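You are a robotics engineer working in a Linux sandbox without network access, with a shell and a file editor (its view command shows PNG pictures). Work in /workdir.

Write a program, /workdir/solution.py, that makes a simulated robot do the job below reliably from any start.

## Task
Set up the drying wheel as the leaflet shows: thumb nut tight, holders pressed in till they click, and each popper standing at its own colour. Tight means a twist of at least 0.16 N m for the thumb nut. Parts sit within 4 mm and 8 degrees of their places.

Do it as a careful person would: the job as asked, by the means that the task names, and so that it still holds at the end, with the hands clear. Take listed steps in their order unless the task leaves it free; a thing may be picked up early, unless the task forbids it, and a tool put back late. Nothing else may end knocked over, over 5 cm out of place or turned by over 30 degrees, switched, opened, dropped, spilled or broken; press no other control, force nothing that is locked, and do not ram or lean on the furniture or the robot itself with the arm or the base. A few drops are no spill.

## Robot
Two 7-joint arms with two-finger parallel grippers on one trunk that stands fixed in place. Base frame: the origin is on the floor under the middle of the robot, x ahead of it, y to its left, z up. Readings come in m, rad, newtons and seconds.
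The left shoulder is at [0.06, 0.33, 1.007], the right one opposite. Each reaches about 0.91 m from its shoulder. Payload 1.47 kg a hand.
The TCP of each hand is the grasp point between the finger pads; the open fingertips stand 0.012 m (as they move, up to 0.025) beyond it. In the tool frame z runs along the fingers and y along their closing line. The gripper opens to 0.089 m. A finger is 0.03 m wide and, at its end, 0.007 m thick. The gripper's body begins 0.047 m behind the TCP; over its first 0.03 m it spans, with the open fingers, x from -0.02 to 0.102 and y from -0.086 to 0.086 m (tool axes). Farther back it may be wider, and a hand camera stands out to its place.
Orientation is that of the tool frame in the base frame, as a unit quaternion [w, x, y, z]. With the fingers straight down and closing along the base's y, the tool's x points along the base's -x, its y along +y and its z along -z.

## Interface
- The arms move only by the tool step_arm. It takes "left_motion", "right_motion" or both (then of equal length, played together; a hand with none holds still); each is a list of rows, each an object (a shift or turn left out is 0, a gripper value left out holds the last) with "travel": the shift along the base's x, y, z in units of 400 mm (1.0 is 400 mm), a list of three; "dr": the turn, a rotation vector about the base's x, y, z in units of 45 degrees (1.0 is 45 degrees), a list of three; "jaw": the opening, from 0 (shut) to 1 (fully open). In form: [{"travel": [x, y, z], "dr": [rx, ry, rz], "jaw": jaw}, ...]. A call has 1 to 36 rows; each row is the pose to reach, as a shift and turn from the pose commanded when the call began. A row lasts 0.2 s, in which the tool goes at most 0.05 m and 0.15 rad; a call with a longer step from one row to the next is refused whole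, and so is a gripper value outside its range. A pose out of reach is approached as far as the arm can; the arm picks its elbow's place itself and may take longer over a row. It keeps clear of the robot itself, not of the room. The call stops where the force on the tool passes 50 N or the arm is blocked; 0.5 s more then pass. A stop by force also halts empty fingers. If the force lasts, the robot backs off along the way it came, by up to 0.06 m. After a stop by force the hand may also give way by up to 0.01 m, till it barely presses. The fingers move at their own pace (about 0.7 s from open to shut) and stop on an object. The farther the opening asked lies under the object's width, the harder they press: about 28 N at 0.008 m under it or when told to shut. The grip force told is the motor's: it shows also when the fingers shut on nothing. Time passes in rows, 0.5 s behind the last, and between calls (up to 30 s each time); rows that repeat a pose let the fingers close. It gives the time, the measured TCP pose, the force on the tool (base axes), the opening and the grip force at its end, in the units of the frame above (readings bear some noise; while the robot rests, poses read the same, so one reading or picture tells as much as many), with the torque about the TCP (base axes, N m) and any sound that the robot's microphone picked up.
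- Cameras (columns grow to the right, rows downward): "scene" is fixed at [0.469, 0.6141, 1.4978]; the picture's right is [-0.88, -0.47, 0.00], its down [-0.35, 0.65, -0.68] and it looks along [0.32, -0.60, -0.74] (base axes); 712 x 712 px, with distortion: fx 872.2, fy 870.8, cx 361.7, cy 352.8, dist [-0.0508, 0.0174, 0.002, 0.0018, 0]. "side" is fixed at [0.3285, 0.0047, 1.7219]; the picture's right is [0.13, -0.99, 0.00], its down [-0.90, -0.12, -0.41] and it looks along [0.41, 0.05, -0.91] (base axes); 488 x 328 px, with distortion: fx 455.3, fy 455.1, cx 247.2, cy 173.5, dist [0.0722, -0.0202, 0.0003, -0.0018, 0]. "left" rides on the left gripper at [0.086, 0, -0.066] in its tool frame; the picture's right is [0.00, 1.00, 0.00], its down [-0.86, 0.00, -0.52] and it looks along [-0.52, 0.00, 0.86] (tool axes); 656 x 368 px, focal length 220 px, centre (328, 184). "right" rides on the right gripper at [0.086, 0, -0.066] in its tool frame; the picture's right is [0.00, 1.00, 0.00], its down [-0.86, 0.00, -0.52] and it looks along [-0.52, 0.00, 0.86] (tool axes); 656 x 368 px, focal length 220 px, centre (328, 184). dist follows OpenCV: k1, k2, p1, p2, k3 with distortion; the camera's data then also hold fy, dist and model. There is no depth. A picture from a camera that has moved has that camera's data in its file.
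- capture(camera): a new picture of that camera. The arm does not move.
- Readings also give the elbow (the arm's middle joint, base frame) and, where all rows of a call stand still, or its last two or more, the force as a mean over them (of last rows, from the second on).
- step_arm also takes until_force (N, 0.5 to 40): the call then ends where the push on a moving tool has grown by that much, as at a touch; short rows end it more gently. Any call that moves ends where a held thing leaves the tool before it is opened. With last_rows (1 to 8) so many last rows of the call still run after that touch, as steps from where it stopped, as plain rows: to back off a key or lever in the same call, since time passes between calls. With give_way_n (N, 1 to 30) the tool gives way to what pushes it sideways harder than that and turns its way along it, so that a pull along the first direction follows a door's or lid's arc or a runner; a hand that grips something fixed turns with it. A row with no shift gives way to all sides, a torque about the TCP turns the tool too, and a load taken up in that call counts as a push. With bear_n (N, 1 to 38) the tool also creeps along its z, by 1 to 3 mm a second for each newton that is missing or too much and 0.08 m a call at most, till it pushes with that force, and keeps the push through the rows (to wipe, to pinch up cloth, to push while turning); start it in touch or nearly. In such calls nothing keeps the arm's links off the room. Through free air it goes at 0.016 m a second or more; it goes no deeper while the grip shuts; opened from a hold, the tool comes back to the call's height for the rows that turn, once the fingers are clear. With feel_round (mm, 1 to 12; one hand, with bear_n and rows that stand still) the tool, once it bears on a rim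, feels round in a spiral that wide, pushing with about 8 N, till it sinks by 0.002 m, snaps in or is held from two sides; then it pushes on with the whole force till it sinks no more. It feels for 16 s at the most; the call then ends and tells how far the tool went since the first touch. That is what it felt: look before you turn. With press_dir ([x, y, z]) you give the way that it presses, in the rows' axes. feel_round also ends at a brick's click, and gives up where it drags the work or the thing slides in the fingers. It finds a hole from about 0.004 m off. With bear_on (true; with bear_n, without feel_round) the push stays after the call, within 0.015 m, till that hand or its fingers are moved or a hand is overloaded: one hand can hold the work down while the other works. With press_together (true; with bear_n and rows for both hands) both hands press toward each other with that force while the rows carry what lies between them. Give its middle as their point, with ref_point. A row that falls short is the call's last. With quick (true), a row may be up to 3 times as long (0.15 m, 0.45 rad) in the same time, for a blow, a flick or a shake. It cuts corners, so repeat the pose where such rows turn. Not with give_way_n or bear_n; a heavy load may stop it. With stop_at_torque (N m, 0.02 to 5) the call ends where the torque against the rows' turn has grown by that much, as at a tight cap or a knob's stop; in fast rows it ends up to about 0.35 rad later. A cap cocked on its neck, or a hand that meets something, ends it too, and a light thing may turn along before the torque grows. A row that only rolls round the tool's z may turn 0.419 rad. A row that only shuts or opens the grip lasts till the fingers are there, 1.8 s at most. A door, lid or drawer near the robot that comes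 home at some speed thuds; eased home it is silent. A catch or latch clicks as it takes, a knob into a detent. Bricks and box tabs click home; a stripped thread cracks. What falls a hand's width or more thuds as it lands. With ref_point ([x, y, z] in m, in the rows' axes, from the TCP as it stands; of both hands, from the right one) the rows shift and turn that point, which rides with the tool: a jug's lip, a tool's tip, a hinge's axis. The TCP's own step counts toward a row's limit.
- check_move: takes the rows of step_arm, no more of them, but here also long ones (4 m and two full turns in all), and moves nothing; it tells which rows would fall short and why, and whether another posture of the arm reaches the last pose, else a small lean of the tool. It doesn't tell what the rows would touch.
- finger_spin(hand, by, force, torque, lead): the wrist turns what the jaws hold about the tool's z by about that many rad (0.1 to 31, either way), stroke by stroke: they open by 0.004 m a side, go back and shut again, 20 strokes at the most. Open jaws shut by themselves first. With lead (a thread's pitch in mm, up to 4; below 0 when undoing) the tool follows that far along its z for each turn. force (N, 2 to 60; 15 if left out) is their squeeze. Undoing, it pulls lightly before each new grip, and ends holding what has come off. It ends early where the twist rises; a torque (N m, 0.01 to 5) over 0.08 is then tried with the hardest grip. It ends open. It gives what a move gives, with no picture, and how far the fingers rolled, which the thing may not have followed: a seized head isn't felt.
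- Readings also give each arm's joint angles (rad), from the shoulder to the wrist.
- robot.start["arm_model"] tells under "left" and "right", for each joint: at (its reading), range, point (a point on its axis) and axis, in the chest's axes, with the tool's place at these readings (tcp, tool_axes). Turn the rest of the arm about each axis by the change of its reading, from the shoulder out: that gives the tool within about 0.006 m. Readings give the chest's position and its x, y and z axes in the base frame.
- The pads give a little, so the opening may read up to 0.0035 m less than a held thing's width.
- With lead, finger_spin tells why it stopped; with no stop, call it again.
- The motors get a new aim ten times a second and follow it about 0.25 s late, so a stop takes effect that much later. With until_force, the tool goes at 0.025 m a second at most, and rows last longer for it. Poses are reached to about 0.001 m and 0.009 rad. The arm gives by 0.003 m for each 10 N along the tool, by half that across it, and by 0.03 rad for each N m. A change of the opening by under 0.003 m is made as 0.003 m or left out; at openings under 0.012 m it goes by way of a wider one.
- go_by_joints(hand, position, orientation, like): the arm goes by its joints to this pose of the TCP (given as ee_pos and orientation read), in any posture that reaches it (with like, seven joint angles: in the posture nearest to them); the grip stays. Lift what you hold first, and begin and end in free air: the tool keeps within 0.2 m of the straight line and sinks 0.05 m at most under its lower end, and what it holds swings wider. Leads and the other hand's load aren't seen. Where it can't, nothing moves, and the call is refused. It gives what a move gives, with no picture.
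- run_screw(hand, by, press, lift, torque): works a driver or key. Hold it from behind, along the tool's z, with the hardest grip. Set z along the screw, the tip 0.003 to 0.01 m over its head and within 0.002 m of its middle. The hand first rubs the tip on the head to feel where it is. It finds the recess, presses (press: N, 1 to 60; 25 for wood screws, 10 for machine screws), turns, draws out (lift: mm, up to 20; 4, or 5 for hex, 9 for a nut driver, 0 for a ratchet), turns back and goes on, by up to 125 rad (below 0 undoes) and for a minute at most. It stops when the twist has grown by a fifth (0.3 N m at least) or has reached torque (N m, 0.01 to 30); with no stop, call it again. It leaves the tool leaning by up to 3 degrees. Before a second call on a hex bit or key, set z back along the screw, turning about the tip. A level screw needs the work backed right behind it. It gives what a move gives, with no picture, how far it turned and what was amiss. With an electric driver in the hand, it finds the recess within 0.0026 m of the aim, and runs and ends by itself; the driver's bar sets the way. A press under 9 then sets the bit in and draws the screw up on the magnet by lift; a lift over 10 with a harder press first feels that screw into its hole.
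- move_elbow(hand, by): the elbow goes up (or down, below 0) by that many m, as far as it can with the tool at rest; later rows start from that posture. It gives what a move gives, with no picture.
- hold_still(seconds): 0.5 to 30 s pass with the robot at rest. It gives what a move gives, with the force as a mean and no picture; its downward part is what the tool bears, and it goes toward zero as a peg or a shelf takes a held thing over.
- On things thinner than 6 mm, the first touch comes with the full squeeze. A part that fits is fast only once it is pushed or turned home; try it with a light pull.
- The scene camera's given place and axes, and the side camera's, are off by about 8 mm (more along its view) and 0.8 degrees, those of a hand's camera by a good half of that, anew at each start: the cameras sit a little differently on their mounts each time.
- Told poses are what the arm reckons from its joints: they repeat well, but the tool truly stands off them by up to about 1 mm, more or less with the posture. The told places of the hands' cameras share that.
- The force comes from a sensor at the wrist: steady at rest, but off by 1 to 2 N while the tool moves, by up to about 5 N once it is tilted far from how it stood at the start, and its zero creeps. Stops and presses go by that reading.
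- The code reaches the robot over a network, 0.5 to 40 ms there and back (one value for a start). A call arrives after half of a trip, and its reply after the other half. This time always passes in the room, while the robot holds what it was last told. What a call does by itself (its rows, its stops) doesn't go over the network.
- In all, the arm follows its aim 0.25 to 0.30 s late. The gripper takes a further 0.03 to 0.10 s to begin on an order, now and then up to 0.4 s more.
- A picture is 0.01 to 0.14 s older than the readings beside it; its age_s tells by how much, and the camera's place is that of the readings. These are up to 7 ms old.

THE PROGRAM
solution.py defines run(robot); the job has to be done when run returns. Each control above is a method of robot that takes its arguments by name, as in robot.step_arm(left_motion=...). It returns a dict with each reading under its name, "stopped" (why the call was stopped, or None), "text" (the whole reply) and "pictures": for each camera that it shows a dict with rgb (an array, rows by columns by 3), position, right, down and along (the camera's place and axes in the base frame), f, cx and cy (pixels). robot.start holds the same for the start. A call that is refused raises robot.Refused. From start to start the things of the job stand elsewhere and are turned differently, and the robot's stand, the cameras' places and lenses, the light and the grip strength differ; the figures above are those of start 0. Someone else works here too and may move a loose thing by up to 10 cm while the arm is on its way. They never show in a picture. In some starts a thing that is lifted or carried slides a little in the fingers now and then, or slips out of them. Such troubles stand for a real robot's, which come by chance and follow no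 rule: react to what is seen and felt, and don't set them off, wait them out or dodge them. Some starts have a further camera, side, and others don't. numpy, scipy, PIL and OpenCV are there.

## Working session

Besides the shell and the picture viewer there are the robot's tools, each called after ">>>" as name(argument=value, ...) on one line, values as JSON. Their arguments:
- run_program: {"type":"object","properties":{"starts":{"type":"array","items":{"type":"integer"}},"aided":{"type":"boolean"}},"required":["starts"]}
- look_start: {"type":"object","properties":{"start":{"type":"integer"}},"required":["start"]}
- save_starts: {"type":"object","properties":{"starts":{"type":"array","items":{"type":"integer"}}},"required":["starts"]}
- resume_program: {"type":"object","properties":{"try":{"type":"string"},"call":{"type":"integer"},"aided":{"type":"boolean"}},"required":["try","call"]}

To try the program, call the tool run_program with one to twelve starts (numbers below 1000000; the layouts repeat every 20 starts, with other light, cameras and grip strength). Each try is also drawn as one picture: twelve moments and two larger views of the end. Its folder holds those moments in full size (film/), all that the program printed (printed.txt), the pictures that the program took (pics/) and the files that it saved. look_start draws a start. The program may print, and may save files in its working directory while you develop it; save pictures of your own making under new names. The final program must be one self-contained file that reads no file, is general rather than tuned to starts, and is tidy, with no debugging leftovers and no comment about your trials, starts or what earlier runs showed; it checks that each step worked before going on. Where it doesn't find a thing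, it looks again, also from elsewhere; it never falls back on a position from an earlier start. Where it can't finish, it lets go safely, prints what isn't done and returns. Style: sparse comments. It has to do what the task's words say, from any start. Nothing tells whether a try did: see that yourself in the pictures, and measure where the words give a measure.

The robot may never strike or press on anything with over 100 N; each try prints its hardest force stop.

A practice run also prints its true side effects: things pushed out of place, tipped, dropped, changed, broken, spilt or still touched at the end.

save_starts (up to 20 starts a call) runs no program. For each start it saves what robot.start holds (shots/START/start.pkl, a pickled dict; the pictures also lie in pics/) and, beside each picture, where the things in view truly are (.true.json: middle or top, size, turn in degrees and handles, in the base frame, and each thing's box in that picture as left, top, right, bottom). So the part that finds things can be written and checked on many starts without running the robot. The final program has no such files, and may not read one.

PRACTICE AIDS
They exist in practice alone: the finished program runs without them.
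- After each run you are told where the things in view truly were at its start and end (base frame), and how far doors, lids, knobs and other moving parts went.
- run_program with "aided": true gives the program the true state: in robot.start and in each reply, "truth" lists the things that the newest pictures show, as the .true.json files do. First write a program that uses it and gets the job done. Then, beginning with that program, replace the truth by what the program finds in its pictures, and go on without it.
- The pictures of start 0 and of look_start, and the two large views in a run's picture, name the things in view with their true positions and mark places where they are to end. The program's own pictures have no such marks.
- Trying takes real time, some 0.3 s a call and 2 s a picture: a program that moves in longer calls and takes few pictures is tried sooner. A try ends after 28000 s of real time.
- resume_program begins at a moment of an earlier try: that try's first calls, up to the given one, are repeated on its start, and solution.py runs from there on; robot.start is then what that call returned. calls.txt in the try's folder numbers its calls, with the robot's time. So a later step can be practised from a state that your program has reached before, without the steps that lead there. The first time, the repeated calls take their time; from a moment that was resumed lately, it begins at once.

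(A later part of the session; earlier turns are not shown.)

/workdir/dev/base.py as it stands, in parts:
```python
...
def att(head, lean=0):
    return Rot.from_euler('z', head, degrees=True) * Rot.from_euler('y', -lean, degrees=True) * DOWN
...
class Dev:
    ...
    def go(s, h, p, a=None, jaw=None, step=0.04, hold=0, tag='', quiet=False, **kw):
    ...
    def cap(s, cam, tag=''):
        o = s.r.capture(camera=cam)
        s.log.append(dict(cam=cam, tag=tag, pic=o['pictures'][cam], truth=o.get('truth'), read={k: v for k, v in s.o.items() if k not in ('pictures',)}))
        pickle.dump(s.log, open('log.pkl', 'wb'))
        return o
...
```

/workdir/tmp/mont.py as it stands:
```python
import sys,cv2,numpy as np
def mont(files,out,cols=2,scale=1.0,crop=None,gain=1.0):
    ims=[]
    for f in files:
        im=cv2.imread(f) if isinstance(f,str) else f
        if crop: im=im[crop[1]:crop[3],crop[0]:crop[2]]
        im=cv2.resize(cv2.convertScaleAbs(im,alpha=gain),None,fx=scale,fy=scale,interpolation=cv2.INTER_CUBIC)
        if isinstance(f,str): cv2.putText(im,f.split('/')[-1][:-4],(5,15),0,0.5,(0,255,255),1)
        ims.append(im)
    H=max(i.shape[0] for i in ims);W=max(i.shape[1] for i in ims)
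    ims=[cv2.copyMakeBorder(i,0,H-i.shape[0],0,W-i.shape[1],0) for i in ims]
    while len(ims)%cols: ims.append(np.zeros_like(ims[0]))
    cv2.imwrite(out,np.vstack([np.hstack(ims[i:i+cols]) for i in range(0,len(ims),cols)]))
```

View /workdir/tmp/a.png

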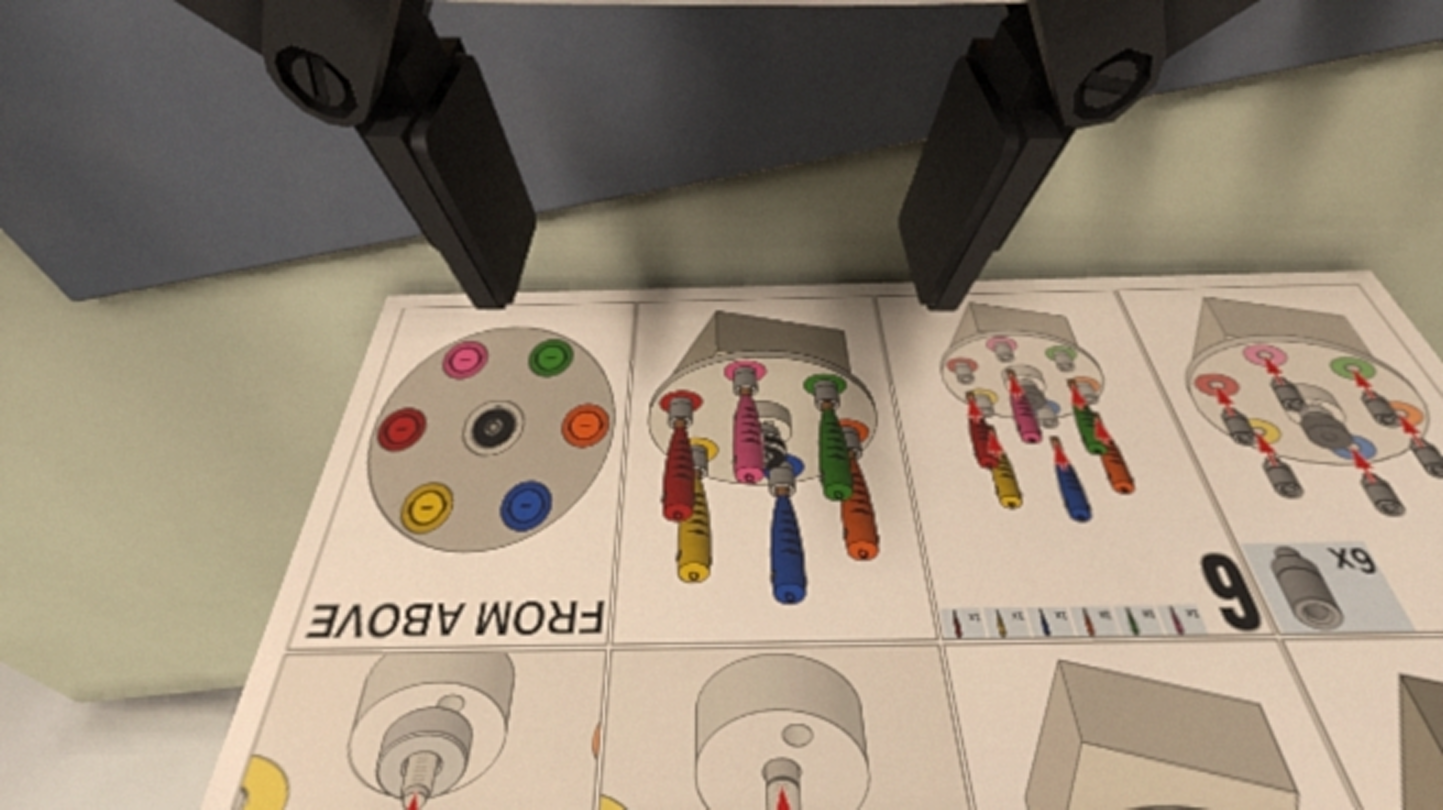

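```bash
cd /workdir; cat > solution.py <<'E'
import sys; sys.path.insert(0, '/workdir/dev')
from base import *
def run(robot):
    d = Dev(robot); up = np.array([0, 0, 1.])
    T = {}
    for t in robot.start['truth']: T.setdefault(t['name'], []).append(np.array(t['centre']))
    def look(h, p, z, head, lean, tag, aim=True):
        R = att(head, lean).as_matrix(); ax = R @ [-0.5172, 0, 0.8559]
        cam = np.array(p) - ax * z
        d.go(h, cam - R @ [0.086, 0, -0.066], (head, lean), hold=1); d.cap(h, tag)
    h = 'left'
    d.go(h, [0.45, 0.3, 1.0], (-90, 0))
    h = 'right'
    d.go(h, [0.5, -0.25, 1.0], (90, 0))
    look(h, [0.62, -0.15, 0.75], 0.30, 0, 31, 'survey')
    W = T['drying wheel'][0]; M = T['turner motor'][0]
    for head, lean, z in ((14, 31, 0.22), (-50, 10, 0.18), (14, 5, 0.18), (14, 31, 0.15), (80, 10, 0.18), (130, 0, 0.18)):
        look(h, W - ([0.03, 0, 0] if head == 130 else 0), z, head, lean, 'wheel')
    d.go(h, [0.62, -0.1, 0.93], (30, 20))
    look(h, [*M[:2], 0.811], 0.17, 30, 31, 'motor')
    look(h, [*M[:2], 0.811], 0.16, 70, 10, 'motor')
    look(h, [*M[:2], 0.811], 0.16, -10, 10, 'motor')
    d.go(h, [0.56, -0.12, 0.93], (20, 20))
    for n in ('clamp collar', 'thumb nut'):
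        look(h, T[n][0], 0.14, 20, 31, n)
        d.go(h, T[n][0] + 0.045 * up, (30, 3), hold=1); d.cap(h, n)
    d.go(h, [0.5, -0.3, 1.0], (20, 20))
    h = 'left'
    look(h, [0.62, 0.15, 0.75], 0.30, 0, 31, 'survey')
    for head, lean, z in ((-26, 31, 0.17), (-100, 5, 0.17), (40, 8, 0.17)):
        look(h, [*M[:2], 0.811], z, head, lean, 'motor')
    d.go(h, [0.6, 0.18, 0.92], (-20, 31))
    look(h, T['lure holder'][1] + 0.015 * up, 0.14, -20, 31, 'holder')
    d.go(h, [0.6, 0.18, 0.92], (-20, 31))
    for k in (0, 3):
        look(h, T['popper'][k] + 0.05 * up, 0.14, -15, 31, 'popper')
    look(h, [0.776, 0.215, 0.84], 0.15, -15, 8, 'popper')
E
```

```text
(no output)
```

>>> run_program(starts=[1,3,5,6,8,10], aided=true)

```text
start 1: the program ran to its end; ended at 65 s after 51 calls; force stops 0; side effects: none; picture: runs/007_start1/film.png
truly, at the start (base frame, m): turner motor middle [0.676, 0.025, 0.801], turned -90.0 degrees; drying wheel middle [0.756, -0.155, 0.761], turned -150.0 degrees; clamp collar middle [0.596, -0.11, 0.753], turned -90.0 degrees; popper middle [0.741, 0.215, 0.806], turned 60.0 degrees; popper middle [0.811, 0.27, 0.806], turned 85.0 degrees; popper middle [0.741, 0.16, 0.806], turned 110.0 degrees; popper middle [0.811, 0.16, 0.806], turned 60.0 degrees; popper middle [0.811, 0.215, 0.806], turned 85.0 degrees; popper middle [0.741, 0.27, 0.806], turned 110.0 degrees; thumb nut middle [0.596, -0.185, 0.757], turned -90.0 degrees; lure holder middle [0.656, 0.27, 0.768], turned -90.0 degrees; lure holder middle [0.656, 0.215, 0.768], turned -90.0 degrees; lure holder middle [0.656, 0.16, 0.768], turned -90.0 degrees; lure holder middle [0.586, 0.27, 0.768], turned -90.0 degrees; lure holder middle [0.586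, 0.215, 0.768], turned -90.0 degrees; lure holder middle [0.586, 0.16, 0.768], turned -90.0 degrees
truly, at the end (base frame, m): turner motor middle [0.676, 0.025, 0.801], turned -90.0 degrees; drying wheel middle [0.756, -0.155, 0.761], turned -150.0 degrees; clamp collar middle [0.596, -0.11, 0.753], turned -90.0 degrees; popper middle [0.741, 0.215, 0.806], turned 60.0 degrees; popper middle [0.811, 0.27, 0.806], turned 85.0 degrees; popper middle [0.741, 0.16, 0.806], turned 110.0 degrees; popper middle [0.811, 0.16, 0.806], turned 60.0 degrees; popper middle [0.811, 0.215, 0.806], turned 85.0 degrees; popper middle [0.741, 0.27, 0.806], turned 110.0 degrees; thumb nut middle [0.596, -0.185, 0.757], turned -90.0 degrees; lure holder middle [0.656, 0.27, 0.768], turned -90.0 degrees; lure holder middle [0.656, 0.215, 0.768], turned -90.0 degrees; lure holder middle [0.656, 0.16, 0.768], turned -90.0 degrees; lure holder middle [0.586, 0.27, 0.768], turned -90.0 degrees; lure holder middle [0.586, 0.215, 0.768], turned -90.0 degrees; lure holder middle [0.586, 0.16, 0.768], turned -90.0 degrees

start 3: the program ran to its end; ended at 66 s after 51 calls; force stops 0; side effects: none; picture: runs/007_start3/film.png
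truly, at the start (base frame, m): turner motor middle [0.676, 0.025, 0.801], turned -90.0 degrees; drying wheel middle [0.756, -0.155, 0.761], turned -150.0 degrees; clamp collar middle [0.596, -0.11, 0.753], turned -90.0 degrees; popper middle [0.741, 0.215, 0.806], turned 60.0 degrees; popper middle [0.811, 0.27, 0.806], turned 85.0 degrees; popper middle [0.741, 0.16, 0.806], turned 110.0 degrees; popper middle [0.811, 0.16, 0.806], turned 60.0 degrees; popper middle [0.811, 0.215, 0.806], turned 85.0 degrees; popper middle [0.741, 0.27, 0.806], turned 110.0 degrees; thumb nut middle [0.596, -0.185, 0.757], turned -90.0 degrees; lure holder middle [0.656, 0.27, 0.768], turned -90.0 degrees; lure holder middle [0.656, 0.215, 0.768], turned -90.0 degrees; lure holder middle [0.656, 0.16, 0.768], turned -90.0 degrees; lure holder middle [0.586, 0.27, 0.768], turned -90.0 degrees; lure holder middle [0.586, 0.215, 0.768], turned -90.0 degrees; lure holder middle [0.586, 0.16, 0.768], turned -90.0 degrees
truly, at the end (base frame, m): turner motor middle [0.676, 0.025, 0.801], turned -90.0 degrees; drying wheel middle [0.756, -0.155, 0.761], turned -150.0 degrees; clamp collar middle [0.596, -0.11, 0.753], turned -90.0 degrees; popper middle [0.741, 0.215, 0.806], turned 60.0 degrees; popper middle [0.811, 0.27, 0.806], turned 85.0 degrees; popper middle [0.741, 0.16, 0.806], turned 110.0 degrees; popper middle [0.811, 0.16, 0.806], turned 60.0 degrees; popper middle [0.811, 0.215, 0.806], turned 85.0 degrees; popper middle [0.741, 0.27, 0.806], turned 110.0 degrees; thumb nut middle [0.596, -0.185, 0.757], turned -90.0 degrees; lure holder middle [0.656, 0.27, 0.768], turned -90.0 degrees; lure holder middle [0.656, 0.215, 0.768], turned -90.0 degrees; lure holder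 middle [0.656, 0.16, 0.768], turned -90.0 degrees; lure holder middle [0.586, 0.27, 0.768], turned -90.0 degrees; lure holder middle [0.586, 0.215, 0.768], turned -90.0 degrees; lure holder middle [0.586, 0.16, 0.768], turned -90.0 degrees

start 5: the program ran to its end; ended at 68 s after 51 calls; force stops 0; side effects: none; picture: runs/007_start5/film.png
truly, at the start (base frame, m): turner motor middle [0.676, 0.025, 0.801], turned -90.0 degrees; drying wheel middle [0.756, -0.155, 0.761], turned -150.0 degrees; clamp collar middle [0.596, -0.11, 0.753], turned -90.0 degrees; popper middle [0.741, 0.215, 0.806], turned 60.0 degrees; popper middle [0.811, 0.27, 0.806], turned 85.0 degrees; popper middle [0.741, 0.16, 0.806], turned 110.0 degrees; popper middle [0.811, 0.16, 0.806], turned 60.0 degrees; popper middle [0.811, 0.215, 0.806], turned 85.0 degrees; popper middle [0.741, 0.27, 0.806], turned 110.0 degrees; thumb nut middle [0.596, -0.185, 0.757], turned -90.0 degrees; lure holder middle [0.656, 0.27, 0.768], turned -90.0 degrees; lure holder middle [0.656, 0.215, 0.768], turned -90.0 degrees; lure holder middle [0.656, 0.16, 0.768], turned -90.0 degrees; lure holder middle [0.586, 0.27, 0.768], turned -90.0 degrees; lure holder middle [0.586, 0.215, 0.768], turned -90.0 degrees; lure holder middle [0.586, 0.16, 0.768], turned -90.0 degrees
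truly, at the end (base frame, m): turner motor middle [0.676, 0.025, 0.801], turned -90.0 degrees; drying wheel middle [0.756, -0.155, 0.761], turned -150.0 degrees; clamp collar middle [0.596, -0.11, 0.753], turned -90.0 degrees; popper middle [0.741, 0.215, 0.806], turned 60.0 degrees; popper middle [0.811, 0.27, 0.806], turned 85.0 degrees; popper middle [0.741, 0.16, 0.806], turned 110.0 degrees; popper middle [0.811, 0.16, 0.806], turned 60.0 degrees; popper middle [0.811, 0.215, 0.806], turned 85.0 degrees; popper middle [0.741, 0.27, 0.806], turned 110.0 degrees; thumb nut middle [0.596, -0.185, 0.757], turned -90.0 degrees; lure holder middle [0.656, 0.27, 0.768], turned -90.0 degrees; lure holder middle [0.656, 0.215, 0.768], turned -90.0 degrees; lure holder middle [0.656, 0.16, 0.768], turned -90.0 degrees; lure holder middle [0.586, 0.27, 0.768], turned -90.0 degrees; lure holder middle [0.586, 0.215, 0.768], turned -90.0 degrees; lure holder middle [0.586, 0.16, 0.768], turned -90.0 degrees

start 6: the program ran to its end; ended at 68 s after 51 calls; force stops 0; side effects: none; picture: runs/007_start6/film.png
truly, at the start (base frame, m): turner motor middle [0.676, 0.025, 0.801], turned -90.0 degrees; drying wheel middle [0.756, -0.155, 0.761], turned -150.0 degrees; clamp collar middle [0.596, -0.11, 0.753], turned -90.0 degrees; popper middle [0.741, 0.215, 0.806], turned 60.0 degrees; popper middle [0.811, 0.27, 0.806], turned 85.0 degrees; popper middle [0.741, 0.16, 0.806], turned 110.0 degrees; popper middle [0.811, 0.16, 0.806], turned 60.0 degrees; popper middle [0.811, 0.215, 0.806], turned 85.0 degrees; popper middle [0.741, 0.27, 0.806], turned 110.0 degrees; thumb nut middle [0.596, -0.185, 0.757], turned -90.0 degrees; lure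 holder middle [0.656, 0.27, 0.768], turned -90.0 degrees; lure holder middle [0.656, 0.215, 0.768], turned -90.0 degrees; lure holder middle [0.656, 0.16, 0.768], turned -90.0 degrees; lure holder middle [0.586, 0.27, 0.768], turned -90.0 degrees; lure holder middle [0.586, 0.215, 0.768], turned -90.0 degrees; lure holder middle [0.586, 0.16, 0.768], turned -90.0 degrees
truly, at the end (base frame, m): turner motor middle [0.676, 0.025, 0.801], turned -90.0 degrees; drying wheel middle [0.756, -0.155, 0.761], turned -150.0 degrees; clamp collar middle [0.596, -0.11, 0.753], turned -90.0 degrees; popper middle [0.741, 0.215, 0.806], turned 60.0 degrees; popper middle [0.811, 0.27, 0.806], turned 85.0 degrees; popper middle [0.741, 0.16, 0.806], turned 110.0 degrees; popper middle [0.811, 0.16, 0.806], turned 60.0 degrees; popper middle [0.811, 0.215, 0.806], turned 85.0 degrees; popper middle [0.741, 0.27, 0.806], turned 110.0 degrees; thumb nut middle [0.644, -0.206, 0.757], turned -91.0 degrees; lure holder middle [0.656, 0.27, 0.768], turned -90.0 degrees; lure holder middle [0.656, 0.215, 0.768], turned -90.0 degrees; lure holder middle [0.656, 0.16, 0.768], turned -90.0 degrees; lure holder middle [0.586, 0.27, 0.768], turned -90.0 degrees; lure holder middle [0.586, 0.215, 0.768], turned -90.0 degrees; lure holder middle [0.586, 0.16, 0.768], turned -90.0 degrees

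start 8: the program ran to its end; ended at 68 s after 51 calls; force stops 0; side effects: none; picture: runs/007_start8/film.png
truly, at the start (base frame, m): turner motor middle [0.676, 0.025, 0.801], turned -90.0 degrees; drying wheel middle [0.756, -0.155, 0.761], turned -150.0 degrees; clamp collar middle [0.596, -0.11, 0.753], turned -90.0 degrees; popper middle [0.741, 0.215, 0.806], turned 60.0 degrees; popper middle [0.811, 0.27, 0.806], turned 85.0 degrees; popper middle [0.741, 0.16, 0.806], turned 110.0 degrees; popper middle [0.811, 0.16, 0.806], turned 60.0 degrees; popper middle [0.811, 0.215, 0.806], turned 85.0 degrees; popper middle [0.741, 0.27, 0.806], turned 110.0 degrees; thumb nut middle [0.596, -0.185, 0.757], turned -90.0 degrees; lure holder middle [0.656, 0.27, 0.768], turned -90.0 degrees; lure holder middle [0.656, 0.215, 0.768], turned -90.0 degrees; lure holder middle [0.656, 0.16, 0.768], turned -90.0 degrees; lure holder middle [0.586, 0.27, 0.768], turned -90.0 degrees; lure holder middle [0.586, 0.215, 0.768], turned -90.0 degrees; lure holder middle [0.586, 0.16, 0.768], turned -90.0 degrees
truly, at the end (base frame, m): turner motor middle [0.676, 0.025, 0.801], turned -90.0 degrees; drying wheel middle [0.756, -0.155, 0.761], turned -150.0 degrees; clamp collar middle [0.596, -0.11, 0.753], turned -90.0 degrees; popper middle [0.741, 0.215, 0.806], turned 60.0 degrees; popper middle [0.811, 0.27, 0.806], turned 85.0 degrees; popper middle [0.741, 0.16, 0.806], turned 110.0 degrees; popper middle [0.811, 0.16, 0.806], turned 60.0 degrees; popper middle [0.811, 0.215, 0.806], turned 85.0 degrees; popper middle [0.741, 0.27, 0.806], turned 110.0 degrees; thumb nut middle [0.596, -0.185, 0.757], turned -90.0 degrees; lure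 holder middle [0.656, 0.27, 0.768], turned -90.0 degrees; lure holder middle [0.656, 0.215, 0.768], turned -90.0 degrees; lure holder middle [0.656, 0.16, 0.768], turned -90.0 degrees; lure holder middle [0.586, 0.27, 0.768], turned -90.0 degrees; lure holder middle [0.586, 0.215, 0.768], turned -90.0 degrees; lure holder middle [0.586, 0.16, 0.768], turned -90.0 degrees

start 10: the program ran to its end; ended at 65 s after 51 calls; force stops 0; side effects: none; picture: runs/007_start10/film.png
truly, at the start (base frame, m): turner motor middle [0.67, 0.027, 0.801], turned -92.0 degrees; drying wheel middle [0.745, -0.155, 0.761], turned -152.0 degrees; clamp collar middle [0.587, -0.105, 0.753], turned -92.0 degrees; popper middle [0.741, 0.216, 0.806], turned 58.0 degrees; popper middle [0.812, 0.269, 0.806], turned 83.0 degrees; popper middle [0.739, 0.161, 0.806], turned 108.0 degrees; popper middle [0.809, 0.159, 0.806], turned 58.0 degrees; popper middle [0.811, 0.214, 0.806], turned 83.0 degrees; popper middle [0.742, 0.27, 0.806], turned 108.0 degrees; thumb nut middle [0.584, -0.18, 0.757], turned -92.0 degrees; lure holder middle [0.657, 0.273, 0.768], turned -92.0 degrees; lure holder middle [0.656, 0.218, 0.768], turned -92.0 degrees; lure holder middle [0.654, 0.163, 0.768], turned -92.0 degrees; lure holder middle [0.587, 0.275, 0.768], turned -92.0 degrees; lure holder middle [0.586, 0.22, 0.768], turned -92.0 degrees; lure holder middle [0.584, 0.165, 0.768], turned -92.0 degrees
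truly, at the end (base frame, m): turner motor middle [0.67, 0.027, 0.801], turned -92.0 degrees; drying wheel middle [0.745, -0.155, 0.761], turned -152.0 degrees; clamp collar middle [0.587, -0.105, 0.753], turned -92.0 degrees; popper middle [0.741, 0.216, 0.806], turned 58.0 degrees; popper middle [0.812, 0.269, 0.806], turned 83.0 degrees; popper middle [0.739, 0.161, 0.806], turned 108.0 degrees; popper middle [0.809, 0.159, 0.806], turned 58.0 degrees; popper middle [0.811, 0.214, 0.806], turned 83.0 degrees; popper middle [0.742, 0.27, 0.806], turned 108.0 degrees; thumb nut middle [0.584, -0.18, 0.757], turned -92.0 degrees; lure holder middle [0.657, 0.273, 0.768], turned -92.0 degrees; lure holder middle [0.656, 0.218, 0.768], turned -92.0 degrees; lure holder middle [0.654, 0.163, 0.768], turned -92.0 degrees; lure holder middle [0.587, 0.275, 0.768], turned -92.0 degrees; lure holder middle [0.586, 0.22, 0.768], turned -92.0 degrees; lure holder middle [0.584, 0.165, 0.768], turned -92.0 degrees
```

```bash
cd /workdir; cat runs/007_start*/printed.txt | cut -c1-250 | sed 's/F \[.*gap//' | sort | uniq | head -8; python3 - <<'E'
import sys,pickle; sys.path.insert(0,'tmp')
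from mont import mont
import numpy as np
ims=[]
for s in (1,3,5,6,8,10):
    L=pickle.load(open(f'runs/007_start{s}/log.pkl','rb'))
    g=lambda l:l['pic']['rgb'][...,::-1].copy()
    ims+=[g(L[i])[94:274,238:418] for i in (7,10,12,13,15,18,19,20)]
    if s==6: print([(i,l['tag'],[t['centre'][0] for t in l['truth'] if t['name']=='thumb nut']) for i,l in enumerate(L)][:16]); S=[g(L[0]),g(L[14])]
mont(ims,'tmp/a.png',8,1.3)
mont(S,'tmp/b.png',2,1.3)
E
```

```text
[(0, 'survey', [0.596]), (1, 'wheel', [0.596]), (2, 'wheel', [0.596]), (3, 'wheel', [0.596]), (4, 'wheel', [0.596]), (5, 'wheel', [0.596]), (6, 'wheel', [0.596]), (7, 'motor', [0.596]), (8, 'motor', [0.596]), (9, 'motor', [0.596]), (10, 'clamp collar', [0.596]), (11, 'clamp collar', [0.596]), (12, 'thumb nut', [0.596]), (13, 'thumb nut', [0.644]), (14, 'survey', [0.644]), (15, 'motor', [0.644])]
```

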